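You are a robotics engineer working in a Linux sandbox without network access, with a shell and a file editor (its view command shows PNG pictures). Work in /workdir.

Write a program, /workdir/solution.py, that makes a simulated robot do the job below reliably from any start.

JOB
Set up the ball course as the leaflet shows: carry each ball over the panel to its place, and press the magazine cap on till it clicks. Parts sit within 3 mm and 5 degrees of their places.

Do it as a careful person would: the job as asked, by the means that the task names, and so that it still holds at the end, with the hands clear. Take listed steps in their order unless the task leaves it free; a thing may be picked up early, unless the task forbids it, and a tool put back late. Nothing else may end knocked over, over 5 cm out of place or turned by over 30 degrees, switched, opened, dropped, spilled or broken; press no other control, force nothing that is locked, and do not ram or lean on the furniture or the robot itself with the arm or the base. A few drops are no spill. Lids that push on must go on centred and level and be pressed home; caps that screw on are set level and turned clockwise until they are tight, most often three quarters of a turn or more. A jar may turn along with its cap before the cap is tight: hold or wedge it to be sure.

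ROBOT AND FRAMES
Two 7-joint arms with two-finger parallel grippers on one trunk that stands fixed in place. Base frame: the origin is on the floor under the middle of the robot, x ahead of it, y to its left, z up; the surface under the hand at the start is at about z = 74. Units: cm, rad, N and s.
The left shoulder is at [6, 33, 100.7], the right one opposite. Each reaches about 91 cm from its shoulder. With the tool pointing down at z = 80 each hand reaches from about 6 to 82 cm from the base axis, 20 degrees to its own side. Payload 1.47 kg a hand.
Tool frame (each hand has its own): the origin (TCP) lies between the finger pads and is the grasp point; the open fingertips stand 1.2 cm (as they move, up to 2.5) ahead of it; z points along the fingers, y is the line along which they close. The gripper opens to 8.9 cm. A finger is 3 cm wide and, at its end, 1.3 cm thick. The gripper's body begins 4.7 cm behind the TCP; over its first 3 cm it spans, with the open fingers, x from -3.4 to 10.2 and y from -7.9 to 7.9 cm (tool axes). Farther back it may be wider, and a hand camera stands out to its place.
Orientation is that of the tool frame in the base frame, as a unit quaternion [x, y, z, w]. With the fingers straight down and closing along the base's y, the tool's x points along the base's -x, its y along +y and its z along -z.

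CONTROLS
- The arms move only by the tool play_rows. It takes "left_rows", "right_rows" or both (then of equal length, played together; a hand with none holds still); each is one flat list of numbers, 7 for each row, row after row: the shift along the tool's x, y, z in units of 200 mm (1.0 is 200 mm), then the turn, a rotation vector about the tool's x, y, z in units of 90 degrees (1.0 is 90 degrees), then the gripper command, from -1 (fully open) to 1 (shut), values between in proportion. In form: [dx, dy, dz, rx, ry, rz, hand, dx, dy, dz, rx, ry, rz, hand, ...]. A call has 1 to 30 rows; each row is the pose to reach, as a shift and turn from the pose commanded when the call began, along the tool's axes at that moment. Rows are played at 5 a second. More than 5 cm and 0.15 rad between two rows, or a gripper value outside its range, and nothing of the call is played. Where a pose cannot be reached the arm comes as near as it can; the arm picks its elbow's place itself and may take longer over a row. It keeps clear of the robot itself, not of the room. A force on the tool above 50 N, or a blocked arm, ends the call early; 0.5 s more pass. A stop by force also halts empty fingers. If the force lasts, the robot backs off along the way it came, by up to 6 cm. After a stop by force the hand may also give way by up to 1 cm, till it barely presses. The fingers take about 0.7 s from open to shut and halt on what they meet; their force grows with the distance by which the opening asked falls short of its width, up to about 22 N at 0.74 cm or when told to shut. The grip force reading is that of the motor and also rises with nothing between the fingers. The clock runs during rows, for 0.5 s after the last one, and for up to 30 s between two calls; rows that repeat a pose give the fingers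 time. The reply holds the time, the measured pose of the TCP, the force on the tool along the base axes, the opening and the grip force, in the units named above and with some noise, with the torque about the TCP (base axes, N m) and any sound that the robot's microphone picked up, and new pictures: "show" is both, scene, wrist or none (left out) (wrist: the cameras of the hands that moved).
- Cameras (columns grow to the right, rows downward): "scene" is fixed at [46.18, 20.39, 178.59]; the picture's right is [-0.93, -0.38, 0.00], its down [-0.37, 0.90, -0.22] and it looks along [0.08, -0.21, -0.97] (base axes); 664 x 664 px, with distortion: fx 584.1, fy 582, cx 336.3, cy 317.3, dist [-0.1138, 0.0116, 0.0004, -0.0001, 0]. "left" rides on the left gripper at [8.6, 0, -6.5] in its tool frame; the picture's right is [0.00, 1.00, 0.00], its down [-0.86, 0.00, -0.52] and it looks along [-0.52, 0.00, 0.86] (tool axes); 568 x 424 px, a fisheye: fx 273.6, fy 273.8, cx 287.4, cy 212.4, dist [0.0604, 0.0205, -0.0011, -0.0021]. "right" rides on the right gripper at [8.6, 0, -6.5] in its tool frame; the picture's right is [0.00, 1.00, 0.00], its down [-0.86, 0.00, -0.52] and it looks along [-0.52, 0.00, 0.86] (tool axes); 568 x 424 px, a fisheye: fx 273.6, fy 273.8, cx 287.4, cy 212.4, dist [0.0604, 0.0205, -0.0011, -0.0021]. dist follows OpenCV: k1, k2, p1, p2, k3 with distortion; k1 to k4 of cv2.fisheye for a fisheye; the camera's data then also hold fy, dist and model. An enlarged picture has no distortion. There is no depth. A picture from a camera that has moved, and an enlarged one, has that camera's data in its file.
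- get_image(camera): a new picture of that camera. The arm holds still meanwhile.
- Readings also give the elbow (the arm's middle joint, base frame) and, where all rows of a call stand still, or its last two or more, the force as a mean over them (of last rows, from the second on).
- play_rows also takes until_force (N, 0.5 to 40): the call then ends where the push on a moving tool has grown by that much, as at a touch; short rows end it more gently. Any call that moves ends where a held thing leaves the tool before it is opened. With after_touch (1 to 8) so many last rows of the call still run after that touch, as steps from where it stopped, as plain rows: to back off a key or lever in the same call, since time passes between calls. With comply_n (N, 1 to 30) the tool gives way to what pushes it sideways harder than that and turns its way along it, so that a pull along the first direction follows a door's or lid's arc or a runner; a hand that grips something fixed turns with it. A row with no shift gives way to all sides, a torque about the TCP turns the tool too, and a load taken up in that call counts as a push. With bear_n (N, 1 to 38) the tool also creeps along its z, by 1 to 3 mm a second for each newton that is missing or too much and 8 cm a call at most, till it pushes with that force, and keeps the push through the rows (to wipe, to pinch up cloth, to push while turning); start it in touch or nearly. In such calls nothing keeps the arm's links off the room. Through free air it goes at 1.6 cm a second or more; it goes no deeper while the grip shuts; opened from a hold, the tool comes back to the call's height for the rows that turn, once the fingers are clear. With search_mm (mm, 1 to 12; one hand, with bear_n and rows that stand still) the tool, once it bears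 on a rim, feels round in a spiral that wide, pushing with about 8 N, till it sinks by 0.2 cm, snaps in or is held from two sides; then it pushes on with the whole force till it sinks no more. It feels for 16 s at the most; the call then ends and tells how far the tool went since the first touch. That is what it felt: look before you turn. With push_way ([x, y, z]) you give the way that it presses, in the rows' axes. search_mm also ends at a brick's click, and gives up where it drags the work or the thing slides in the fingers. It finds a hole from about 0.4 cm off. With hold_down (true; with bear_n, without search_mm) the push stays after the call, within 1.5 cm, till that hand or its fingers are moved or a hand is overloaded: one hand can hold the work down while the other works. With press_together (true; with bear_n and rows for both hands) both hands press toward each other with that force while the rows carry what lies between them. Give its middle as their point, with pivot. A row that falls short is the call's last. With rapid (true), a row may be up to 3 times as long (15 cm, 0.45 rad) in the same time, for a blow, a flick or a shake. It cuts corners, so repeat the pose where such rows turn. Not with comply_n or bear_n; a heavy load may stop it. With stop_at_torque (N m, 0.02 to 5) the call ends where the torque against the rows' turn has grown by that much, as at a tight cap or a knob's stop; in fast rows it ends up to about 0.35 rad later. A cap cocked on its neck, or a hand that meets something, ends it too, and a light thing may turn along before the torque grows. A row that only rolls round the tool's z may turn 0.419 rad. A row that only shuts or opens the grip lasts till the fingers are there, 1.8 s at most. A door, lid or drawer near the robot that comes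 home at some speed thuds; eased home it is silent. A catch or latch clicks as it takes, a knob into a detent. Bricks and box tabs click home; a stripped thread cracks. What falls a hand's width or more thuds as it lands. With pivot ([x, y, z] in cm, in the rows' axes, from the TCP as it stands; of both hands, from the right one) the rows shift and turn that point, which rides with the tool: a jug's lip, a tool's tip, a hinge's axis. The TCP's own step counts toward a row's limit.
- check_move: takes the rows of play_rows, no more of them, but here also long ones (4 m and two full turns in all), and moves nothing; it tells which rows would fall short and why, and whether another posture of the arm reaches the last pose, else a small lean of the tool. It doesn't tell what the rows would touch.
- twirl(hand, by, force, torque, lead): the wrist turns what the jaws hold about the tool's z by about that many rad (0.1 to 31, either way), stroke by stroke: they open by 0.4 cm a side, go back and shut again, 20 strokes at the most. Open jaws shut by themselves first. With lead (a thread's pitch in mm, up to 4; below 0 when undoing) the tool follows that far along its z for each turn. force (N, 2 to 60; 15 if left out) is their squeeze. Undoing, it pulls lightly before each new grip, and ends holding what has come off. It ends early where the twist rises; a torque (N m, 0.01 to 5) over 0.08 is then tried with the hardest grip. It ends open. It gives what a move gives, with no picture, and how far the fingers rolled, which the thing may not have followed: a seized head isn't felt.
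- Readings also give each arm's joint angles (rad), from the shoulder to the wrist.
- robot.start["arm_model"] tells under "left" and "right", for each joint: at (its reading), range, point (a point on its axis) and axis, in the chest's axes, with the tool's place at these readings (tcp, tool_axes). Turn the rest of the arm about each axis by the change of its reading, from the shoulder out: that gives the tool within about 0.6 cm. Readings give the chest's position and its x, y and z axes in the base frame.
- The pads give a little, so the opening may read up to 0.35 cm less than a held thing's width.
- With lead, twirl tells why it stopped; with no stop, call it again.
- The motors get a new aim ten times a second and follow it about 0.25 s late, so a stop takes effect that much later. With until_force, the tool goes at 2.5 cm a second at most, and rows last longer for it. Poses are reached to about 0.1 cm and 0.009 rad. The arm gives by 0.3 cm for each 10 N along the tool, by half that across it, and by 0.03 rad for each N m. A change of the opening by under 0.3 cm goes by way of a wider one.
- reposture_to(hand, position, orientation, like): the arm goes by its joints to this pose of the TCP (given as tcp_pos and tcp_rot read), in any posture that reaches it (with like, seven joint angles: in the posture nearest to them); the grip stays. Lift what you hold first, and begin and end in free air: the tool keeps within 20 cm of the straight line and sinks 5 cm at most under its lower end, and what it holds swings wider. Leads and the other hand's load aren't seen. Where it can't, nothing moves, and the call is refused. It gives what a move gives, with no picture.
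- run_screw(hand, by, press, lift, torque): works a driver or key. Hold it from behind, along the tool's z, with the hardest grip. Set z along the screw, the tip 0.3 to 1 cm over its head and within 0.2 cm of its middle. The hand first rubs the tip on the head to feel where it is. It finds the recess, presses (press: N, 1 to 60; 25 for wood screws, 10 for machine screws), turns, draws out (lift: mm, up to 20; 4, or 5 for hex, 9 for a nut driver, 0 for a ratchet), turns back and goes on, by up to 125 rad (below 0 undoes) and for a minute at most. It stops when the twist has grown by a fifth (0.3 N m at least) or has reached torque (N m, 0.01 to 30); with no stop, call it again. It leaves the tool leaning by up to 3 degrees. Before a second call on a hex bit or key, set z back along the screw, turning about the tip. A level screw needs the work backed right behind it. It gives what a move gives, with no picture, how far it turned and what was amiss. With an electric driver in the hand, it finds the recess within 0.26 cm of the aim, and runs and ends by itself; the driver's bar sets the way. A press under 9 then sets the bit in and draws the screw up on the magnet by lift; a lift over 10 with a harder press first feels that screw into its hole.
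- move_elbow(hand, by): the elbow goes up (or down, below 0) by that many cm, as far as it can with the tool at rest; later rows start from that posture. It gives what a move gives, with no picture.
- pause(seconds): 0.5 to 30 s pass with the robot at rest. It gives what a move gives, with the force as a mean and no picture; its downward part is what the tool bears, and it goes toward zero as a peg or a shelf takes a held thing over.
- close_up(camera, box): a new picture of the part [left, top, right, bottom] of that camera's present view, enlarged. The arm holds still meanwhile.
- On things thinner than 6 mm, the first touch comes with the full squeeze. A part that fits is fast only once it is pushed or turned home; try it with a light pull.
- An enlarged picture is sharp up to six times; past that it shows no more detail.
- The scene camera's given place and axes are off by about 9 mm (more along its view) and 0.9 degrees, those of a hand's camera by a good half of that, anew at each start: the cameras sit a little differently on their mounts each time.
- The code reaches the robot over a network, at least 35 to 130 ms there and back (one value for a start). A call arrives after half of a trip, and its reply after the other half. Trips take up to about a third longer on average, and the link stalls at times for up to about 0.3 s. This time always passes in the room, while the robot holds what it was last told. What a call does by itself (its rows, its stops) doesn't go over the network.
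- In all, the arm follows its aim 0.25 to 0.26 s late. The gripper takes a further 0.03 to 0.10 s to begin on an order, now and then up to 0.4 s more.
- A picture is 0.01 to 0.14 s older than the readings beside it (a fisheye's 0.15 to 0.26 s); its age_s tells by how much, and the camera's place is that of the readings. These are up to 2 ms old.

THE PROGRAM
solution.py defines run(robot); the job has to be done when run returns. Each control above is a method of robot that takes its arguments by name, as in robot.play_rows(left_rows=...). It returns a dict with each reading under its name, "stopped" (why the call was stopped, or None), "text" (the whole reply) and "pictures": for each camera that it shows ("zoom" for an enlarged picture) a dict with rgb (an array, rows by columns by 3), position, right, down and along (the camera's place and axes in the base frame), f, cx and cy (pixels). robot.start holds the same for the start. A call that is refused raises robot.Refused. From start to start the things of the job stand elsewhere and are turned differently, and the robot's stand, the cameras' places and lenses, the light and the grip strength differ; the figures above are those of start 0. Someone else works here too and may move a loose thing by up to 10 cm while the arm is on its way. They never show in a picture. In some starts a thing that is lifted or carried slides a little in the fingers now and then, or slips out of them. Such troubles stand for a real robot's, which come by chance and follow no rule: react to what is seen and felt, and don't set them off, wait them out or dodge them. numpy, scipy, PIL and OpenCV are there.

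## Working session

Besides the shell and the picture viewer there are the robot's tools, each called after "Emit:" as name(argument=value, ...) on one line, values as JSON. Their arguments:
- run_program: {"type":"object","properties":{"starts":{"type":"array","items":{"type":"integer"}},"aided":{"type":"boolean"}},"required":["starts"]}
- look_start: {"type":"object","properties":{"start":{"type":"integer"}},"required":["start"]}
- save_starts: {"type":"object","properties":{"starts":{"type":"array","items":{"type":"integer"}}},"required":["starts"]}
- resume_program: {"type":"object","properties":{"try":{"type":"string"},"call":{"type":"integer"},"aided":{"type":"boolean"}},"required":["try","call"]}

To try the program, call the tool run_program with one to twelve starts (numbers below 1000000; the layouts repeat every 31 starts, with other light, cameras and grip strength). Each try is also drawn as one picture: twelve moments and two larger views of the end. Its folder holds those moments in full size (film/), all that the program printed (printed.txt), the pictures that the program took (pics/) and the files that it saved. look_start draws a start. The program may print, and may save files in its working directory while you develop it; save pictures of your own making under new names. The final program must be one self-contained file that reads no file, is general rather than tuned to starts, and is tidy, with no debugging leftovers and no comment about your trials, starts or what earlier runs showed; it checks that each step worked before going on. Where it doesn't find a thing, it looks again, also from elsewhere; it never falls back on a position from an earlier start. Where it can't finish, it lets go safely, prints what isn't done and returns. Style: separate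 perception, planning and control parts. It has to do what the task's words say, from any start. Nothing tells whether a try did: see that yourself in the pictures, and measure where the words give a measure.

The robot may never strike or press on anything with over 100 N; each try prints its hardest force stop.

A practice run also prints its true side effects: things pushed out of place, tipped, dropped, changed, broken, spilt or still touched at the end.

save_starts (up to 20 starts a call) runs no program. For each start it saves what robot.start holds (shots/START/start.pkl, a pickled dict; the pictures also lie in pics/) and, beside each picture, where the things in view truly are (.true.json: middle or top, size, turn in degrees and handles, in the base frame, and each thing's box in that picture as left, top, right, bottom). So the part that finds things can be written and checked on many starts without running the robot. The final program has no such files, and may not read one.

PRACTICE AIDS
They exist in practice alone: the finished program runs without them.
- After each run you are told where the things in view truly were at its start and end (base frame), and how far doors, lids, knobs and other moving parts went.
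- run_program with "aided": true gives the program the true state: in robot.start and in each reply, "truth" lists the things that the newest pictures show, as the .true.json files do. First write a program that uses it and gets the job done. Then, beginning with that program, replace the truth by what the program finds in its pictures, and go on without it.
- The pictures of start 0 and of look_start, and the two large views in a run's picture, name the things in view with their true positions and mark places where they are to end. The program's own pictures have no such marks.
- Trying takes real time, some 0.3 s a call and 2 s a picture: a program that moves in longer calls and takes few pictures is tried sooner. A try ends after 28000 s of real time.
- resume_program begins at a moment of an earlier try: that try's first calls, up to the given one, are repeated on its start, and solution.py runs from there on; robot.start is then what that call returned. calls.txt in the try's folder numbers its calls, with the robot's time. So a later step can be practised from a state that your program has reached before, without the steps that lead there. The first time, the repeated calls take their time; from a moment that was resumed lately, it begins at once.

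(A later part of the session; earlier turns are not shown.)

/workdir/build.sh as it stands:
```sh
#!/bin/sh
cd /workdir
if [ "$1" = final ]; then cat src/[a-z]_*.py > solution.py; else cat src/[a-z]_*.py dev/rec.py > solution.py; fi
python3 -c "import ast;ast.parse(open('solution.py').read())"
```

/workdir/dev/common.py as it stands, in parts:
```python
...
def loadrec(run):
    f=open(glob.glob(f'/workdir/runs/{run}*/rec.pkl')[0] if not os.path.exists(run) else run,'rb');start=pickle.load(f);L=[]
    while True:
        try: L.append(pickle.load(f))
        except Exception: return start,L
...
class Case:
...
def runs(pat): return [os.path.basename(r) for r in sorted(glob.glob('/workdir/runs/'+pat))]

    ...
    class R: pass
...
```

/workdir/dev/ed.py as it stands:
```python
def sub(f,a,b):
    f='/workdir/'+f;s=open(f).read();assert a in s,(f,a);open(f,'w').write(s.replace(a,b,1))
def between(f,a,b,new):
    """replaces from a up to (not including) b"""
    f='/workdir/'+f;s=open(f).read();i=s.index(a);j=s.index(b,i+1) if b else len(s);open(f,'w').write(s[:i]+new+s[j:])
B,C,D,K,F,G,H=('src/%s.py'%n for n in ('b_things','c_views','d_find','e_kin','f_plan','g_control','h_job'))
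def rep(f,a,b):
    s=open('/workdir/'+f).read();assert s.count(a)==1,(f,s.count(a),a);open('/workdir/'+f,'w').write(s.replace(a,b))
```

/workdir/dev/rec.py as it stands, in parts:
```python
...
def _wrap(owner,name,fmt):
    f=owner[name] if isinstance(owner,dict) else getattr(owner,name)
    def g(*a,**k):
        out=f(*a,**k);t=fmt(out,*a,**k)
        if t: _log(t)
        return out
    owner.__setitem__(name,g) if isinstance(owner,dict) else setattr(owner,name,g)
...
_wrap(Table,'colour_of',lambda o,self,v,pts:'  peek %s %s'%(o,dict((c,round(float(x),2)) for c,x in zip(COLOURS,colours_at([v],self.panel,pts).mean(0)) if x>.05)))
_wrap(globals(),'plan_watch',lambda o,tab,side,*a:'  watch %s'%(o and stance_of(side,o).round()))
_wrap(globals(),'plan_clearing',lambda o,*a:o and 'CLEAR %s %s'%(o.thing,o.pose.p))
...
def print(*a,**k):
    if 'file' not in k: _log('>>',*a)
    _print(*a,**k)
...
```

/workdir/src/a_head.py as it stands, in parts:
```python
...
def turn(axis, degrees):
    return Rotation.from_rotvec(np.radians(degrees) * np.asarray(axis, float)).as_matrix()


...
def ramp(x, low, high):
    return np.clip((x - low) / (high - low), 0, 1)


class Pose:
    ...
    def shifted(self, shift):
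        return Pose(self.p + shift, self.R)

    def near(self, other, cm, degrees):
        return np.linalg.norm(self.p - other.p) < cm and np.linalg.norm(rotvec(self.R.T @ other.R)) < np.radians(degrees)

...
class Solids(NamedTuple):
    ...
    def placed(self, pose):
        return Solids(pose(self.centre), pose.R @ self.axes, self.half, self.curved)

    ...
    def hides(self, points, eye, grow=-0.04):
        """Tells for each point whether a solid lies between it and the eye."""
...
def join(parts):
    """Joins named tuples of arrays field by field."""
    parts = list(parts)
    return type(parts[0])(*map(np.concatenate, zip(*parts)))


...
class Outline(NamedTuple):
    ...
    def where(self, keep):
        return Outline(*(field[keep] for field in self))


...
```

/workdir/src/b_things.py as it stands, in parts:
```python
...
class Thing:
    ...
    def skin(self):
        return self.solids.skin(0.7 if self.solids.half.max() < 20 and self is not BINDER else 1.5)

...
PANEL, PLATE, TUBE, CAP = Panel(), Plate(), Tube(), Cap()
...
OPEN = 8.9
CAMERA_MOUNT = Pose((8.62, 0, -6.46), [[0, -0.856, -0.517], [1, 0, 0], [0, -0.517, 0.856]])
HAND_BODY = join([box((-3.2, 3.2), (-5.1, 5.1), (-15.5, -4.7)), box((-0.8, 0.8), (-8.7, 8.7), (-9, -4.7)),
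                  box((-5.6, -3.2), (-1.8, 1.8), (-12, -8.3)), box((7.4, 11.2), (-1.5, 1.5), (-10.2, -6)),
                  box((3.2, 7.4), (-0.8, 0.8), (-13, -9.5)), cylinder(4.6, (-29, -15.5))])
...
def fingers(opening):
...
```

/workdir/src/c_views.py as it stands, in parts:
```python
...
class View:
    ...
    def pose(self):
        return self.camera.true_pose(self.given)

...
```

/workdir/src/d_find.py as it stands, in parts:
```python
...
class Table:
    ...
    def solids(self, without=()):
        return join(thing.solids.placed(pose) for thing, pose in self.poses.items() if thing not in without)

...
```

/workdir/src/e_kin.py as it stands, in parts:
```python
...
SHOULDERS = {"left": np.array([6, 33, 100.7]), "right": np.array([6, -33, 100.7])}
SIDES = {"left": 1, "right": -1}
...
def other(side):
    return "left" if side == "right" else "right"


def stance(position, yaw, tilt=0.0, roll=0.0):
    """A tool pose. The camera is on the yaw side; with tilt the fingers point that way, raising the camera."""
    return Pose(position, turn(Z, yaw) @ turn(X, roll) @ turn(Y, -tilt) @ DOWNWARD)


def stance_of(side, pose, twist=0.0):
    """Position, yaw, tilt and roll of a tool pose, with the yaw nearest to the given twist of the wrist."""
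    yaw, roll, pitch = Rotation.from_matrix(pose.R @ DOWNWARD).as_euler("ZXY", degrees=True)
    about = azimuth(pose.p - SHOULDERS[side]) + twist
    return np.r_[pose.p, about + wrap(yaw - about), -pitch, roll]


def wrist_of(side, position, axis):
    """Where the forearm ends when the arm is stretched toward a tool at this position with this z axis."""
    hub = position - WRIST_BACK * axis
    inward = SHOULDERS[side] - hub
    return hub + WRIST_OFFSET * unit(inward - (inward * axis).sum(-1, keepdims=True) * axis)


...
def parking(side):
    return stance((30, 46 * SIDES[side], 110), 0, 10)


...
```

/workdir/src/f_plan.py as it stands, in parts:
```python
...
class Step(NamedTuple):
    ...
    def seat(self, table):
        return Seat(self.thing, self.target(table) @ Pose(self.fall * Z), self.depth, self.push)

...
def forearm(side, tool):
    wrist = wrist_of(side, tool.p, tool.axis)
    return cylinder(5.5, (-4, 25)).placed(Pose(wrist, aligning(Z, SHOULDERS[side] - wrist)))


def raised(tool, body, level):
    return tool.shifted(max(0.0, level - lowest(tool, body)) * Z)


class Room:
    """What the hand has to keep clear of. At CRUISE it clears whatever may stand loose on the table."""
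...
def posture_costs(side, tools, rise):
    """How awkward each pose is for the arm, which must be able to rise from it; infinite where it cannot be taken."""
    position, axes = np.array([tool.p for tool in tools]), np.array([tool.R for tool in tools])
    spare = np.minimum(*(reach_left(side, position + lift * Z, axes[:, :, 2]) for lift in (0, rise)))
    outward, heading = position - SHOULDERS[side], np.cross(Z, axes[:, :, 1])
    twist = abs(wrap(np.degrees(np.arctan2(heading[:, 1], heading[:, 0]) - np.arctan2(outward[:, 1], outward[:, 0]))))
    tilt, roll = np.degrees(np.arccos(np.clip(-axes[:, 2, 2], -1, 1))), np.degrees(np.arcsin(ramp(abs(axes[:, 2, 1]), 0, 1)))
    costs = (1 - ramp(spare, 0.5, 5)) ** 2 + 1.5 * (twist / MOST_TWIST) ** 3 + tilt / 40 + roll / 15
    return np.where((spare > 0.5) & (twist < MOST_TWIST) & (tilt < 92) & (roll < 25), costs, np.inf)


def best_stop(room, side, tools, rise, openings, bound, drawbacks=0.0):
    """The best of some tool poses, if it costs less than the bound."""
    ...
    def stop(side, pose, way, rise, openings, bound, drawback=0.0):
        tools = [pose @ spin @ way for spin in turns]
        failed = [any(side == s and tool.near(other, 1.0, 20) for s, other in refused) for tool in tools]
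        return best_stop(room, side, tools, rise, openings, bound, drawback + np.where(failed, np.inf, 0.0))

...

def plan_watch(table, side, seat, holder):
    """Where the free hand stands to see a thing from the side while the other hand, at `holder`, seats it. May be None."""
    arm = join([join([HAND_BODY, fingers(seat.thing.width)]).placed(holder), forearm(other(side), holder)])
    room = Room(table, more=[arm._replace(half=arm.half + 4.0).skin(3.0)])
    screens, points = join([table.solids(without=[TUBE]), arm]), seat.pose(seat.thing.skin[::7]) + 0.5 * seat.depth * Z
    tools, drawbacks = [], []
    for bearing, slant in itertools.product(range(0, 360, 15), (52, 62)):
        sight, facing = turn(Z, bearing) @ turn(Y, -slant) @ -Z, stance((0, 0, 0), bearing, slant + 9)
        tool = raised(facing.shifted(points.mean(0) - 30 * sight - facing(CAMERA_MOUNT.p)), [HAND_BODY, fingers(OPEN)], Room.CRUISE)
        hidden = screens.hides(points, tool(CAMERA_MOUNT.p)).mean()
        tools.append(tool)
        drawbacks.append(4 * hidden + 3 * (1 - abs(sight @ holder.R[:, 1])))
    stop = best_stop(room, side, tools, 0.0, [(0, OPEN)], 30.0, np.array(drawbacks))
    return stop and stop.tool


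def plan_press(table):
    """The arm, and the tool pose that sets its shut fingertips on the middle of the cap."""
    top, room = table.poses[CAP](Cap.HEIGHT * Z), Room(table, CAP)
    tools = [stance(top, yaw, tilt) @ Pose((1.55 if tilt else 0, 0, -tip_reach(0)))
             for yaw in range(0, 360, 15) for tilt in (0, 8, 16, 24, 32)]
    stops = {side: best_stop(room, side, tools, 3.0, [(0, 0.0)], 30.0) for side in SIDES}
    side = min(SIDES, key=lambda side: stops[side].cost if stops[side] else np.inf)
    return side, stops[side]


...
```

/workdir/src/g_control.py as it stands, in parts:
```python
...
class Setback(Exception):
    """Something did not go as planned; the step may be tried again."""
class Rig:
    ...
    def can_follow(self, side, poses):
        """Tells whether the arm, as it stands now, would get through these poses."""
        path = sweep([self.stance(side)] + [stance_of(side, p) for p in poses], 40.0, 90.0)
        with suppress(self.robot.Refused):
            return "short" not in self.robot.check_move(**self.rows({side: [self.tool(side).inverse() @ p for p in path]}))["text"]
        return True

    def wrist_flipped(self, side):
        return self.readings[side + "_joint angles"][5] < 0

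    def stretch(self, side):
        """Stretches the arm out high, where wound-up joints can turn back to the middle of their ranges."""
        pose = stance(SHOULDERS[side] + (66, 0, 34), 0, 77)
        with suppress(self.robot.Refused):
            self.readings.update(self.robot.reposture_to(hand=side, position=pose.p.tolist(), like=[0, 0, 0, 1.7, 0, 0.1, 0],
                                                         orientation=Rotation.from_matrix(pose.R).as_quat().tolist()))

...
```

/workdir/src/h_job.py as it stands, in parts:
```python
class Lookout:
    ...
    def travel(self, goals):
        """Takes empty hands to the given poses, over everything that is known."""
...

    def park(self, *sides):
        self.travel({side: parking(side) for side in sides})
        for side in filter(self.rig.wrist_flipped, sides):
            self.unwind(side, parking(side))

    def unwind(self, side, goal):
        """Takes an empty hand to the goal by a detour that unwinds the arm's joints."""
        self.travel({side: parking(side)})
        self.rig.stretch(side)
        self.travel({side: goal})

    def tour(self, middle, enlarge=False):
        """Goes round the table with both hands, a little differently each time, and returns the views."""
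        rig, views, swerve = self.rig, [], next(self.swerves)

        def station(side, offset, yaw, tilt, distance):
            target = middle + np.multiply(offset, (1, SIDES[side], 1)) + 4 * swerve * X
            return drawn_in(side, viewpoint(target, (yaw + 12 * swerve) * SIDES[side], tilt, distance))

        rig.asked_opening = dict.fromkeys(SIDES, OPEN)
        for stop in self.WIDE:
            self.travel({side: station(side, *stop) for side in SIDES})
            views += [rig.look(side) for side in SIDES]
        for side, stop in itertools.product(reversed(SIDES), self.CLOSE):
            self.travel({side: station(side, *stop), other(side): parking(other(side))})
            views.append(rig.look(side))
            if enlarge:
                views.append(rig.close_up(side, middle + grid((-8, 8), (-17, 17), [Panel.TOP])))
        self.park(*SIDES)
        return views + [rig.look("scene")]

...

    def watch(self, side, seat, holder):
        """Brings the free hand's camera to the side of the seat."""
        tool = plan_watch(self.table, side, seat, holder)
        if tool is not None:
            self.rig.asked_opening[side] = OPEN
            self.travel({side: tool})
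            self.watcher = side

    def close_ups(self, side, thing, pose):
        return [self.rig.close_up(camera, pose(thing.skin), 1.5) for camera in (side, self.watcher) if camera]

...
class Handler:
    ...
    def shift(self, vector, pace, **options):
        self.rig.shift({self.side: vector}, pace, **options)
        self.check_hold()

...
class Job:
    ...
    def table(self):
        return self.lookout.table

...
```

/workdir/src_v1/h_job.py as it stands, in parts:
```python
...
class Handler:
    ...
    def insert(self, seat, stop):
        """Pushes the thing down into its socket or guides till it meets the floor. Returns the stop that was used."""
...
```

```bash
cd /workdir/dev; cat > /tmp/e1.py <<'EOF'
from ed import *
between(F,'def plan_watch','def plan_press','''def plan_watch(table, side, seat, holder):
    """Yields, best first, where the free hand may stand to see a thing from the side while the other hand seats it."""
    arm = join([join([HAND_BODY, fingers(seat.thing.width)]).placed(holder), forearm(other(side), holder)])
    room = Room(table, more=[arm._replace(half=arm.half + 4.0).skin(3.0)])
    screens = join([table.solids(without=[TUBE]), arm])
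    points = seat.pose(seat.thing.skin[::7]) + 0.5 * seat.depth * Z
    tools, drawbacks = [], []
    for bearing, slant in itertools.product(range(0, 360, 15), (52, 62)):
        sight, facing = turn(Z, bearing) @ turn(Y, -slant) @ -Z, stance((0, 0, 0), bearing, slant + 9)
        tool = facing.shifted(points.mean(0) - 30 * sight - facing(CAMERA_MOUNT.p))
        tool = raised(tool, [HAND_BODY, fingers(OPEN)], Room.CRUISE)
        hidden = screens.hides(points, tool(CAMERA_MOUNT.p)).mean()
        cramped = 1 - ramp(np.linalg.norm(wrist_of(side, tool.p, tool.axis) - SHOULDERS[side]), 20, 32)
        tools.append(tool)
        drawbacks.append(4 * hidden + 3 * (1 - abs(sight @ holder.R[:, 1])) + 3 * cramped)
    while stop := best_stop(room, side, tools, 0.0, [(0, OPEN)], 30.0, np.array(drawbacks)):
        yield stop.tool
        drawbacks = np.where([tool.near(stop.tool, 10, 20) for tool in tools], np.inf, drawbacks)


''')
rep(F,"tilt / 40 + roll / 15\n","tilt / 40 + roll / 15\n    costs += ramp(-SIDES[side] * position[:, 1], 12, 40)\n")
between(H,'    def park(self','    def tour(self','''    def park(self, *sides):
        """Takes empty hands out of the way, and frees an arm that is wound up or gets stuck."""
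        self.travel({side: parking(side) for side in sides})
        for side in sides:
            if self.rig.wrist_flipped(side) or not self.is_parked(side):
                self.unwind(side, parking(side))
            if not self.is_parked(side):
                raise Setback(f"the {side} arm is stuck")

    def is_parked(self, side):
        return self.rig.tool(side).near(parking(side), 6, 25)

    def unwind(self, side, goal):
        """Takes an empty hand to the goal by a detour that unwinds the arm's joints."""
        self.travel({side: parking(side)})
        if not self.is_parked(side):
            self.rig.shift({side: 10 * Z}, "steady")
        self.rig.stretch(side)
        self.travel({side: goal})

''')
between(H,'    def watch(self','    def close_ups','''    def watch(self, side, seat, holder):
        """Brings the free hand's camera to the side of the seat, if its arm can get there and back."""
        for tool in itertools.islice(plan_watch(self.table, side, seat, holder), 5):
            if self.rig.can_follow(side, [tool, parking(side)]):
                self.rig.asked_opening[side] = OPEN
                self.travel({side: tool})
                self.watcher = side
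                return

''')
rep('dev/rec.py',"_wrap(globals(),'plan_watch',lambda o,tab,side,*a:'  watch %s'%(o and stance_of(side,o).round()))","_wrap(Lookout,'watch',lambda o,self,side,*a:'  watch %s %s'%(self.watcher,stance_of(side,self.rig.tool(side)).round()))\n_wrap(Rig,'can_follow',lambda o,self,side,poses:not o and '  CANNOT %s %s'%(side,stance_of(side,poses[0]).round()))")
EOF
python3 -c "import sys;sys.path.insert(0,'.');exec(open('/tmp/e1.py').read())"; cd ..; ./build.sh; cat dev/layouts.py; grep -n "check_move" runs/022_start141/calls.txt | head -5; python3 - <<'EOF'
import sys;sys.path.insert(0,'/workdir/dev')
from common import *
for run in runs('022_*'):
    s,L=loadrec('/workdir/runs/'+run+'/rec.pkl')
    for n,k,r in L:
        if n=='check_move' and 'short' in r.get('text',''): print(run,len(list(k.values())[0])//7,r['text'][:300])
EOF
```

```text
exec(open('/workdir/dev/common.py').read())
def true_table(n):
    """Table from the saved truth (ball colours in truth order; panel from rough fit snapped to its grid)."""
    st=pickle.load(open(f'/workdir/shots/{n}/start.pkl','rb'))
    T=run_truth(f'x_start{n}')
    f=f'/workdir/shots/{n}/panel.npy'
    if not os.path.exists(f):
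        V=[View(p,Camera(k)) for k,p in st['pictures'].items()]
        g=rough_panel(V)[0];c=max((panel_in_view(v,g) for v in V),key=lambda t:t[1])[0].p
        np.save(f,[round((c[0]-.5)/5)*5+.5,round(c[1]/5)*5,74])
    tab=Table(Pose(np.load(f)))
    def put(thing,t,h):
        R=turn(Z,t['yaw'])
        if t['tilt']: R=turn(Z,{0:-5,15:None,27:None}.get(n) or 0)@turn(Y,t['tilt'])
        tab.poses[thing]=Pose(np.array(t['centre'])-R[:,2]*h,R)
    for thing,name,h in((PLATE,'hurdle plate',4.25),(TUBE,'magazine tube',6.1),(TALL_STAND,'tall ball stand',5.4),(SHORT_STAND,'short ball stand',3.4),(CAP,'magazine cap',.9),(PARTS_RACK,'parts rack',1.3),(BALL_RACK,'ball rack',.5)):
        if name in T: put(thing,T[name][0],h)
    for thing,t in zip((BLACK,WHITE,RED,GREEN,ORANGE),T.get('practice ball',[])): put(thing,t,0)
    tab.poses[BINDER]=tab.panel@Pose((22.3,-57.3,0))
    return tab
def dry(n,verbose=False):
    tab=true_table(n);out=[];t0=time.process_time();tc=0;clear=0
    while steps:=[s for s in open_steps(tab) if s.thing in tab.poses]:
        t1=time.process_time()
        while clear<4 and (seat:=plan_clearing(tab,[])):
            clear+=1;out.append('CLEAR %s'%seat.thing.name[:4]);tab.poses[seat.thing]=seat.pose
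        tc+=time.process_time()-t1
        s=steps[0];seat=s.seat(tab);p=plan_transfer(tab,seat)
        if not p: out.append(s.thing.name[:4]+' NONE')
        else:
            w='' 
            if not isinstance(s.thing,Ball):
                t2=Table(tab.panel,{k:v for k,v in tab.poses.items() if k is not s.thing})
                w=plan_watch(t2,other(p.side),seat,p.place.tool);w='w' if w else 'X'
            out.append('%s %s%.0f %d,%d %.1f%s'%(s.thing.name[:2],p.side[0],p.cost,angle_between(p.pick.tool.axis,-Z),angle_between(p.place.tool.axis,-Z),p.pick.gap,w))
        tab.poses[s.thing]=s.target(tab)
    print(n,tab.panel.p[:2],'%.0f/%.0fs'%(tc,time.process_time()-t0),'|'.join(out),flush=True)
if __name__=='__main__':
  for n in range(int(sys.argv[1]),int(sys.argv[2])): dry(n)
24:24 55.4 s check_move
25:25 55.4 s check_move
26:26 55.5 s check_move
27:27 55.6 s check_move
53:53 100.7 s check_move
022_start139 3 right hand would fall short: row 1, 2, 3 (row 1: joint 3, 5, 7 at its end (1 is at the shoulder); short by 4.4 cm and 0.524 rad; another posture of the arm reaches the last pose)
022_start141 1 left hand would fall short: row 1 (row 1: the arm would meet the other arm; short by 13.6 cm and 0.0 rad; no clear posture reaches the last pose from here; it does with the tool turned by [-0.244, 0.105, 0.0] rad about the base axes)
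022_start141 1 left hand would fall short: row 1 (row 1: the arm would meet the other arm; short by 5.3 cm and 0.017 rad; no clear posture reaches the last pose from here; it does with the tool turned by [-0.244, 0.105, 0.0] rad about the base axes)
022_start141 1 left hand would fall short: row 1 (row 1: the arm would meet the other arm; short by 13.6 cm and 0.0 rad; no clear posture reaches the last pose from here; it does with the tool turned by [-0.192, 0.192, 0.0] rad about the base axes)
022_start141 1 left hand would fall short: row 1 (row 1: the arm would meet the other arm; short by 12.8 cm and 0.0 rad; no clear posture reaches the last pose from here; it does with the tool turned by [-0.192, 0.192, 0.0] rad about the base axes)
022_start141 1 left hand would fall short: row 1 (row 1: the arm would meet the other arm; short by 13.1 cm and 0.0 rad; no clear posture reaches the last pose from here; it does with the tool turned by [-0.192, 0.175, 0.0] rad about the base axes)
022_start141 1 left hand would fall short: row 1 (row 1: the arm would meet the other arm; short by 11.4 cm and 0.052 rad; no clear posture reaches the last pose from here; it does with the tool turned by [-0.192, 0.175, 0.0] rad about the base axes)
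022_start141 1 left hand would fall short: row 1 (row 1: the arm would meet the other arm; short by 13.7 cm and 0.0 rad; no clear posture reaches the last pose from here; it does with the tool turned by [-0.244, 0.087, 0.0] rad about the base axes)
022_start141 1 left hand would fall short: row 1 (row 1: the arm would meet the other arm; short by 9.3 cm and 0.035 rad; no clear posture reaches the last pose from here; it does with the tool turned by [-0.244, 0.087, 0.0] rad about the base axes)
022_start141 1 left hand would fall short: row 1 (row 1: the arm would meet the other arm; short by 13.4 cm and 0.0 rad; no clear posture reaches the last pose from here; it does with the tool turned by [-0.227, 0.14, 0.0] rad about the base axes)
022_start141 1 left hand would fall short: row 1 (row 1: joint 1 at its end (1 is at the shoulder); short by 19.1 cm and 0.367 rad; no clear posture reaches the last pose from here; it does with the tool turned by [-0.227, 0.14, 0.0] rad about the base axes)
022_start141 2 right hand would fall short: row 1, 2 (row 1: the arm would meet the robot's body; short by 10.3 cm and 0.367 rad; another posture of the arm reaches the last pose)
022_start144 3 right hand would fall short: row 1, 2, 3 (row 1: the arm would meet the robot's body; short by 12.3 cm and 0.279 rad; another posture of the arm reaches the last pose)
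022_start146 1 left hand would fall short: row 1 (row 1: joint 1 at its end (1 is at the shoulder); short by 11.3 cm and 0.017 rad; another posture of the arm reaches the last pose)
022_start148 5 right hand would fall short: row 4, 5 (row 4: joint 1 at its end (1 is at the shoulder); short by 8.7 cm and 0.384 rad; another posture of the arm reaches the last pose)
```

```bash
cd /workdir; for d in runs/01[2-9]_* runs/022_*; do if grep -q "DROP" $d/dev.log 2>/dev/null; then continue; fi; grep -H "slipped out\|slid in" $d/printed.txt; done | head -40; echo; for n in 010 011 012 013 014 015 016 017 018 019 020 021 022; do echo $n $(ls -d runs/${n}_* | wc -l) drops: $(grep -l DROP runs/${n}_*/dev.log 2>/dev/null | wc -l); done; grep -h "TRUE slide" runs/022_*/dev.log | awk '{print $5,$6}' | sort | uniq -c
```

```text
runs/013_start95/printed.txt:Setback: the hurdle plate slipped out of the fingers.
runs/016_start108/printed.txt:Setback: the short stand slipped out of the fingers.
runs/016_start108/printed.txt:Setback: the short stand slid in the fingers.
runs/016_start108/printed.txt:Setback: the short stand slid in the fingers.
runs/016_start120/printed.txt:Setback: the tube slipped out of the fingers.
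runs/016_start120/printed.txt:Setback: the tube slipped out of the fingers.
runs/016_start121/printed.txt:Setback: the tube slipped out of the fingers.
runs/019_start108/printed.txt:Setback: the short stand slipped out of the fingers.
runs/019_start115/printed.txt:Setback: the hurdle plate slipped out of the fingers.
runs/019_start97/printed.txt:Setback: the hurdle plate slid in the fingers.

010 1 drops: 0
011 1 drops: 0
012 2 drops: 0
013 8 drops: 0
014 4 drops: 0
015 6 drops: 0
016 12 drops: 0
017 1 drops: 0
018 1 drops: 0
019 6 drops: 0
020 6 drops: 6
021 8 drops: 8
022 12 drops: 0
      3 black ball
      2 cap [
      2 cap [-0.2
      1 cap [-0.5
      1 cap [-1.1
      1 cap [-1.6
      1 hurdle plate
      2 red ball
      1 short stand
      4 tall stand
      1 tube [-1.2
      1 tube [-1.4
```

```bash
cd /workdir/dev; sed -i "s/w=plan_watch(t2,other(p.side),seat,p.place.tool);/w=next(plan_watch(t2,other(p.side),seat,p.place.tool),None);/" layouts.py; (python3 layouts.py 0 16 > /tmp/l0.txt 2>&1 &) ; python3 layouts.py 16 31 > /tmp/l1.txt 2>&1; sleep 20; cat /tmp/l0.txt /tmp/l1.txt | cut -c1-250
```

```text
0 [65.5  0. ] 9/11s hu r1 9,9 2.0w|tu l0 0,0 2.0w|bl l1 0,0 2.0|wh r4 31,24 1.3|re r3 0,24 1.0|ca l2 23,23 1.8w|sh l3 2,80 0.8w|ta l2 29,29 2.0w|or r1 0,0 2.0|gr r1 0,5 2.0
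1 [55.5 -5. ] 11/14s hu r0 0,0 2.0w|tu l1 14,14 2.0w|bl r1 0,0 2.0|wh r1 0,0 1.7|re r1 0,0 2.0|ca l1 5,5 1.4w|sh r1 20,21 2.0w|ta l1 14,14 2.0w|or r1 0,0 2.0|gr r2 0,0 0.8
2 [60.5  5. ] 11/14s hu l0 0,0 2.0w|tu l0 0,0 2.0w|bl r3 24,17 1.5|wh l2 0,0 0.7|re l2 5,0 1.7|ca l1 0,0 1.9w|sh r0 0,0 2.0w|ta l1 7,6 0.5w|or r1 0,0 2.0|gr r2 0,0 1.4
3 [55.5  5. ] 7/9s hu r0 0,0 2.0w|tu l0 0,0 0.8w|bl r2 0,11 2.0|wh l1 0,0 2.0|re r2 0,11 1.6|ca l1 0,0 1.9w|sh r0 0,0 1.2w|ta l0 0,0 2.0w|or r1 0,0 2.0|gr r2 0,0 1.4
4 [65.5  0. ] 10/13s CLEAR oran|hu r1 9,9 2.0w|tu l1 20,21 2.0w|bl l2 0,0 0.8|wh l1 0,0 2.0|re r3 0,24 1.3|ca l1 0,0 1.9w|sh l1 14,14 2.0w|ta r0 7,6 1.8w|or r1 0,0 2.0|gr r1 0,5 2.0
5 [55.5 -5. ] 10/13s hu r0 0,0 2.0w|tu l0 0,0 2.0w|bl r1 0,0 2.0|wh r1 0,0 1.7|re r2 5,0 1.0|ca l1 5,5 1.8w|sh r0 0,0 2.0w|ta r0 0,0 0.6w|or r1 0,0 2.0|gr r1 0,0 2.0
6 [50.5  0. ] 6/9s hu r0 0,0 2.0w|tu l0 0,0 2.0w|bl r3 0,0 1.0|wh r1 0,0 2.0|re r1 0,0 2.0|ca l1 0,0 1.9w|sh l0 0,0 2.0w|ta l0 0,0 2.0w|or r1 0,0 2.0|gr r1 0,0 1.9
7 [55.5 -5. ] 12/15s hu r0 0,0 2.0w|tu r0 0,0 0.7w|bl r1 0,0 2.0|wh r2 0,0 1.1|re r1 0,0 2.0|ca l1 0,0 0.5w|sh r0 0,0 2.0w|ta l1 14,14 2.0w|or r3 24,0 0.9|gr r1 0,0 2.0
8 [55.5 -5. ] 13/17s hu r3 19,19 0.9w|tu l0 0,0 2.0w|bl r1 0,0 2.0|wh r1 0,0 1.4|re r1 0,0 2.0|ca l1 5,5 1.8w|sh r0 7,6 1.0w|ta r0 0,0 2.0w|or r1 0,0 2.0|gr r1 0,0 1.7
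9 [55.5  0. ] 5/7s hu r0 0,0 2.0w|tu l0 0,0 2.0w|bl r1 0,5 2.0|wh r2 5,5 2.0|re l1 0,0 1.8|ca l1 0,0 1.9w|sh l0 0,0 2.0w|ta r0 0,0 0.6w|or r1 0,0 2.0|gr r1 0,0 2.0
10 [60.5  5. ] 73/82s hu l1 0,0 1.0w|tu l0 0,0 2.0w|bl r3 0,17 1.4|wh l1 0,0 1.7|re l1 0,0 1.6|ca l1 0,0 1.9w|sh r0 0,0 2.0w|ta r0 0,0 1.9w|or r1 0,0 1.4|gr r6 0,0 0.5
11 [65.5 10. ] 6/8s hu l0 0,0 2.0w|tu l0 0,0 2.0w|bl l2 5,0 2.0|wh r3 0,39 2.0|re l1 0,0 2.0|ca l1 0,0 1.9w|sh l0 0,0 2.0w|ta r1 14,14 0.9w|or r1 0,0 2.0|gr r2 11,11 2.0
12 [60.5  0. ] 20/27s hu r0 0,0 2.0w|tu l0 0,0 2.0w|bl r3 0,11 0.9|wh r2 0,11 2.0|re l1 0,0 2.0|ca l2 24,23 1.8w|sh l0 0,0 2.0w|ta l2 14,14 0.5w|or r1 0,0 1.6|gr r4 0,0 0.7
13 [ 65.5 -10. ] 8/11s hu r0 0,0 2.0w|tu l1 21,20 0.8w|bl r2 11,11 2.0|wh r2 0,11 1.7|re r2 0,11 2.0|ca l1 11,11 1.8w|sh r1 14,14 2.0w|ta r0 0,0 1.0w|or r1 0,0 2.0|gr r1 0,0 2.0
14 [60.5  5. ] 26/29s CLEAR whit|hu l0 0,0 2.0w|tu l0 7,6 1.0w|bl l2 9,0 1.0|wh r2 0,17 2.0|re r2 0,17 2.0|ca l1 0,0 1.9w|sh l0 0,0 2.0w|ta r0 0,0 0.7w|or r1 0,0 2.0|gr r1 0,0 2.0
15 [65.5  5. ] 15/19s hu l0 0,0 2.0w|tu l2 29,29 2.0w|bl l2 11,0 1.7|wh l2 0,0 1.0|re r3 17,31 1.8|ca l1 0,0 1.9w|sh l4 2,80 0.5w|ta l1 20,20 2.0w|or r1 0,0 2.0|gr r2 0,11 1.9
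16 [55.5  0. ] 17/24s hu r0 0,0 2.0w|tu l0 0,0 2.0w|bl r1 0,5 2.0|wh r3 0,5 0.8|re l2 17,0 1.8|ca l3 7,7 0.7w|sh l0 0,0 2.0w|ta l1 6,7 2.0w|or r1 0,0 1.8|gr r1 0,0 1.8
17 [45.5 15. ] 7/11s hu l0 0,0 2.0w|tu l0 0,0 2.0w|bl l3 0,0 0.7|wh l1 0,0 1.7|re l2 0,0 0.9|ca l1 0,0 1.9w|sh l0 0,0 2.0w|ta l0 0,0 0.6w|or r1 0,0 2.0|gr r1 0,0 1.8
18 [ 60.5 -10. ] 6/8s hu r0 0,0 2.0w|tu r1 14,14 2.0w|bl r1 0,0 1.8|wh r1 0,0 2.0|re r1 5,0 2.0|ca l1 0,0 1.9w|sh r0 0,0 2.0w|ta r1 7,7 0.7w|or r1 0,0 2.0|gr r1 0,0 2.0
19 [55.5  5. ] 8/10s hu r0 0,0 2.0w|tu l0 0,0 2.0w|bl l1 0,0 1.9|wh l1 0,0 2.0|re r2 0,11 2.0|ca l1 0,0 1.9w|sh r0 0,0 2.0w|ta l0 0,0 1.0w|or l2 0,0 1.2|gr r1 0,0 2.0
20 [55.5  0. ] 28/33s hu r0 0,0 2.0w|tu l0 0,0 2.0w|bl r1 0,5 2.0|wh l1 0,0 2.0|re r2 0,5 1.3|ca l1 0,0 1.9w|sh l0 0,0 2.0w|ta r0 0,0 2.0w|or r2 17,0 1.3|gr r2 9,0 1.4
21 [60.5 10. ] 19/24s hu l0 0,0 2.0w|tu l2 29,29 2.0w|bl r3 0,31 1.7|wh l2 31,0 1.3|re l2 0,0 0.7|ca l3 7,7 0.5w|sh l0 7,6 1.7w|ta l0 7,6 0.6w|or r1 0,0 1.8|gr r1 5,5 2.0
22 [50.5  5. ] 41/49s hu r0 0,0 2.0w|tu l0 0,0 1.3w|bl l3 0,0 0.3|wh l3 0,0 0.9|re l1 0,0 2.0|ca l3 0,0 0.6w|sh l0 0,0 2.0w|ta l0 0,0 2.0w|or r1 0,0 2.0|gr r1 0,0 2.0
23 [65.5 10. ] 16/21s hu l0 0,0 2.0w|tu l0 0,0 2.0w|bl r4 0,39 1.3|wh l1 0,0 1.7|re l3 31,0 1.3|ca l1 0,0 1.9w|sh l0 0,0 2.0w|ta l1 14,14 0.6w|or l4 0,0 0.6|gr r2 0,11 2.0
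24 [55.5  0. ] 12/20s hu r0 0,0 2.0w|tu l0 0,0 2.0w|bl r2 0,5 1.3|wh r1 0,5 1.8|re l1 0,0 2.0|ca l2 17,17 0.7w|sh l2 1,0 0.6w|ta r0 0,0 0.8w|or r1 0,0 2.0|gr r1 0,0 2.0
25 [65.5  0. ] 9/12s CLEAR cap|hu r1 9,9 2.0w|tu l0 0,0 2.0w|bl l3 11,0 0.9|wh r3 17,24 1.8|re l1 0,0 1.9|ca r2 24,24 1.8w|sh r0 0,0 2.0w|ta l2 29,29 0.9w|or r1 0,0 1.9|gr r1 0,5 2.0
26 [50.5 -5. ] 10/13s hu r0 0,0 2.0w|tu l0 0,0 2.0w|bl r3 0,0 0.9|wh r1 0,0 1.7|re r3 0,0 0.7|ca l1 0,0 1.6w|sh l0 0,0 2.0w|ta r0 0,0 2.0w|or r1 0,0 2.0|gr r1 0,0 1.5
27 [55.5  5. ] 8/11s hu r0 0,0 2.0w|tu l0 0,0 2.0w|bl r2 0,11 2.0|wh r2 0,11 2.0|re l1 0,0 2.0|ca l1 0,0 1.9w|sh l3 6,70 0.6w|ta l0 0,0 2.0w|or r1 0,0 1.6|gr r1 0,0 2.0
28 [50.5 -5. ] 97/105s CLEAR tall|hu r0 0,0 2.0w|tu l0 0,0 2.0w|bl r1 0,0 1.8|wh r4 5,0 0.6|re r1 0,0 2.0|ca r3 15,15 0.6w|sh l0 0,0 2.0w|ta r0 0,0 2.0w|or r1 0,0 2.0|gr r3 31,0 1.3
29 [50.5  0. ] 37/41s CLEAR tall|hu l0 0,0 2.0w|tu l0 0,0 2.0w|bl r1 0,0 1.8|wh r2 5,0 0.9|re r1 0,0 2.0|ca l1 0,0 1.9w|sh l0 0,0 2.0w|ta r0 0,0 2.0w|or r1 0,0 2.0|gr r2 0,0 1.3
30 [65.5  5. ] 67/71s hu l0 0,0 2.0w|tu l0 0,0 2.0w|bl l4 24,0 0.6|wh r3 17,31 1.8|re l2 0,0 1.2|ca l1 0,0 1.9w|sh l0 7,7 2.0w|CLEAR gree|ta l1 21,20 1.7w|or r1 0,0 2.0|gr r2 0,11 2.0
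```

```bash
cd /workdir; for r in 013_start95 019_start115 019_start97 016_start108 019_start108 016_start120 016_start121; do echo "== $r"; cut -c1-160 runs/$r/printed.txt | head -8; grep -n "slipped out\|slid in" runs/$r/dev.log | head -1; grep -B6 -m1 "slipped out\|slid in" runs/$r/dev.log | cut -c1-200; done
```

```text
== 013_start95
Setback: the hurdle plate slipped out of the fingers.
Setback: the hurdle plate could not be made out from above.
Setback: the hurdle plate could not be made out from above.
Not done: hurdle plate, tube, black ball, white ball, red ball, cap, short stand, tall stand, orange ball, green ball
real 305 cpu 40
27: 30  55 >> Setback: the hurdle plate slipped out of the fingers.
 24  47    ex hurdle plate 1v 0.95 0.68 [ 0.6 -1.2 -0. ] [-0.  0.  1.] at [47.11 12.93 74.8 ] TERR [ 0.1 -0.7  0.5] t0
 24  47    ex tall stand 1v 0.79 1.06 [-0.1 -1.5 -0. ] [  0.  -0. 201.] at [67.83 23.2  74.  ] TERR [ 0.3 -1.   0. ] t0
 26  49    ex hurdle plate 1vz 0.90 0.90 [-0.4 -0.  -0.1] [-2.  3.  2.] at [47.07 12.93 74.79] TERR [-0.2 -0.6  0.4] t0
 29  53    ex hurdle plate 1vz 0.95 0.78 [-0.6  0.6 -3.4] [-15.   4.  -1.] at [47.07 12.99 74.45] TERR [ 0.   0.6 -4.1] t0
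 29  53   grip [-0.04  0.    7.93] [0. 0. 0.] [0. 0. 0.] open 0.62
 30  55    TRUE slide hurdle plate [ 0.2  1.2 30.6] tilt 0 at [47.0, 12.9, 79.0] open 0.02
 30  55 >> Setback: the hurdle plate slipped out of the fingers.
== 019_start115
Setback: the hurdle plate slipped out of the fingers.
The ball course is set up.
real 1175 cpu 272
75: 67 144 >> Setback: the hurdle plate slipped out of the fingers.
 62 135    ex hurdle plate 1vz 0.89 0.90 [ 0.1 -1.  -0.3] [-0.  2.  7.] at [35.71 10.21 74.77] TERR [0.2 0.1 0.2] t0
 66 141    ex hurdle plate 1vz 0.94 0.83 [ 0.6 -0.2 -0.2] [6. 3. 1.] at [35.6  10.27 77.62] TERR [ 0.2 -0.5 -0.3] t0
 66 141    ex hurdle plate 1vz 0.92 0.86 [ 0.4 -0.5 -2.2] [ 6.  3. -0.] at [35.58 10.24 77.42] TERR [ 0.  -0.9 -2.3] t0
 66 141   grip [0.12 0.   8.06] [-0.1  0.   0.2] [ 0.  5. -0.] open 0.58
 67 144    call play_rows None stopped in row 9 (right hand): the held thing left the tool; the commanded pose is now the
 67 144    TRUE slide hurdle plate [ -0.9 -26.7  91. ] tilt 0 at [35.7, 10.4, 79.0] open 0.0
 67 144 >> Setback: the hurdle plate slipped out of the fingers.
== 019_start97
Setback: the hurdle plate slid in the fingers.
Setback: no hand can take the short stand to its place.
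Setback: the short stand was not found.
Setback: the short stand was not found.
Giving up: the short stand could not be put in its place.
Not in place: short stand, tall stand, orange ball, green ball
real 980 cpu 201
64: 54  94 >> Setback: the hurdle plate slid in the fingers.
 48  84    ex green ball 1v 0.83 0.00 [ 0.9 -0.4 -0. ] [-0.  0.  0.] at [ 48.06 -23.55  75.9 ] TERR [ 0.6 -0.5  0. ] t0
 50  87    ex hurdle plate 1vz 0.97 0.67 [ 0.2 -0.  -0.4] [11. -4.  4.] at [45.55 -1.23 74.76] TERR [ 0.4 -0.8  0.1] t0
 53  94    TRUE slide hurdle plate [-0.5  0.3 23.2] tilt 0 at [45.5, -1.0, 79.6] open 0.61
 54  94    ex hurdle plate 1vz 0.44 0.49 [ 1.   0.5 -2.5] [-18. -20.  -7.] at [45.54 -1.29 77.39] TERR [-0.4 -2.6 21.4] t0
 54  94    ex hurdle plate 1vz 0.74 0.46 [ -0.8  -0.2 -23.3] [-51.  12.  -2.] at [45.35 -1.36 75.31] TERR [-0.8 -1.9  0.6] t0
 54  94   grip [-1.76  0.   10.12] [-4.7  0.  22.8] [ -0. -51.  -0.] open 0.61
 54  94 >> Setback: the hurdle plate slid in the fingers.
== 016_start108
Setback: the short stand slipped out of the fingers.
Setback: the short stand slid in the fingers.
Setback: the short stand slid in the fingers.
Giving up: the short stand could not be put in its place.
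Not in place: short stand, tall stand, orange ball, green ball
real 1069 cpu 139
145:162 286 >> Setback: the short stand slipped out of the fingers.
157 274    ex short stand 1vz 0.84 0.70 [ 0.7 -0.5 -0.3] [-2. -0. -6.] at [46.78 19.75 74.74] TERR [-0.2  0.2  0.1] t77
161 281    ex short stand 1vz 0.95 0.08 [-0.1 -0.3  0.9] [-3. -5. -5.] at [46.74 19.71 77.82] TERR [ 0.3 -0.2  0.6] t77
161 281    ex short stand 1vz 0.44 0.09 [  0.9  -0.6 -10. ] [ 43. 120.  -2.] at [46.84 19.68 76.72] TERR [ 2.4 -1.1 -6. ] t77
161 281   grip [-5.83 -0.03  3.13] [-0.1 -0.3 -0.9] [ 2. -6.  5.] open 4.17
162 286    call play_rows None stopped in row 21 (right hand): the held thing left the tool; the commanded pose is now th
162 286    TRUE slide short stand [-109.8   -9.1   95.5] tilt 102 at [50.8, 1.9, 76.8] open 0.01
162 286 >> Setback: the short stand slipped out of the fingers.
== 019_start108
Setback: the tube is no longer where it was.
Setback: the tube is no longer where it was.
Setback: the black ball did not go in.
Setback: the short stand slipped out of the fingers.
Setback: the short stand was not found.
Setback: the short stand was not found.
Giving up: the short stand could not be put in its place.
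Not in place: short stand, tall stand, orange ball, green ball
317:316 549 >> Setback: the short stand slipped out of the fingers.
310 535    ex short stand 1vz 0.82 0.73 [ 0.9 -0.7 -0.3] [-1.  1. -4.] at [46.79 19.73 74.73] TERR [-0.1 -0.1  0.1] t77
315 543    ex short stand 1vz 0.94 0.02 [0.2 0.3 0.5] [-0. -2.  2.] at [46.83 19.71 77.89] TERR [ 0.3 -0.3  0.6] t77
315 543    ex short stand 1vz 0.48 0.10 [ -0.8   0.5 -15.3] [ 74. 195.   1.] at [46.73 19.72 76.32] TERR [ 1.5 -0.9 -8.4] t77
315 543   grip [-5.84  0.    3.12] [-0.2  0.  -0.5] [-0. -2.  0.] open 4.14
316 549    call play_rows thud stopped in row 24 (right hand): the held thing left the tool; the commanded pose is now th
316 549    TRUE slide short stand [-462.2 -343.2  607.3] tilt 131 at [17.1, -2.2, 8.4] open 0.01
316 549 >> Setback: the short stand slipped out of the fingers.
== 016_start120
Setback: the tube slipped out of the fingers.
Setback: the tube slipped out of the fingers.
Setback: the tube was not found.
Giving up: the tube could not be put in its place.
Not in place: tube, black ball, white ball, red ball, cap, short stand, tall stand, orange ball, green ball
real 730 cpu 114
71: 56 108 >> Setback: the tube slipped out of the fingers.
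 51  99    ex tube 1vz 0.77 1.29 [-0.6 -0.1  0.3] [-1.  3.  0.] at [55.89 27.96 74.03] TERR [ 0.1 -0.3  0.3] t0
 55 106    ex tube 1vz 0.75 1.08 [-0.1  0.7  0.2] [ 2.  1. -0.] at [55.84 28.02 77.09] TERR [0.6 0.3 0.9] t0
 55 106    ex tube 1vz 0.75 1.08 [-0.1  0.7  0.2] [ 2.  1. -0.] at [55.84 28.02 77.09] TERR [0.6 0.3 0.9] t0
 55 106   grip [-0.06 -0.06 11.15] [-0.2 -0.6 -0.2] [ 2. -1.  0.] open 4.67
 56 108    call play_rows None stopped in row 7 (left hand): the held thing left the tool; the commanded pose is now the 
 56 108    TRUE slide tube [ -8.7 -37.3 149.9] tilt 0 at [55.9, 28.0, 80.1] open 0.0
 56 108 >> Setback: the tube slipped out of the fingers.
== 016_start121
Setback: the tube slipped out of the fingers.
Setback: stopped in row 3 (right hand): the force on the tool passed its limit at 50 N (the readings are from after the stop); the commanded pose is now the mea
The ball course is set up.
real 1315 cpu 223
74: 64 129 >> Setback: the tube slipped out of the fingers.
 59 120    ex tube 1vz 0.74 1.21 [-0.3 -0.5  0.4] [-4.  1.  0.] at [61.32 21.31 74.04] TERR [0.3 0.3 0.4] t0
 63 126    ex tube 1vz 0.72 0.97 [ 0.1  1.1 -0. ] [ 5. -0. -0.] at [61.23 21.48 77.07] TERR [-0.5  0.9  0.7] t0
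 63 126    ex tube 1vz 0.73 0.97 [ 0.1  1.1 -0. ] [ 5. -0. -0.] at [61.23 21.48 77.07] TERR [-0.5  0.9  0.7] t0
 63 126   grip [-0.05 -0.11 11.08] [-0.1 -1.1  0. ] [ 5. -1.  0.] open 4.65
 64 129    call play_rows None stopped in row 8 (left hand): the held thing left the tool; the commanded pose is now the 
 64 129    TRUE slide tube [ 17.9 -49.5 149.6] tilt 0 at [61.4, 21.2, 80.1] open 0.01
 64 129 >> Setback: the tube slipped out of the fingers.
```

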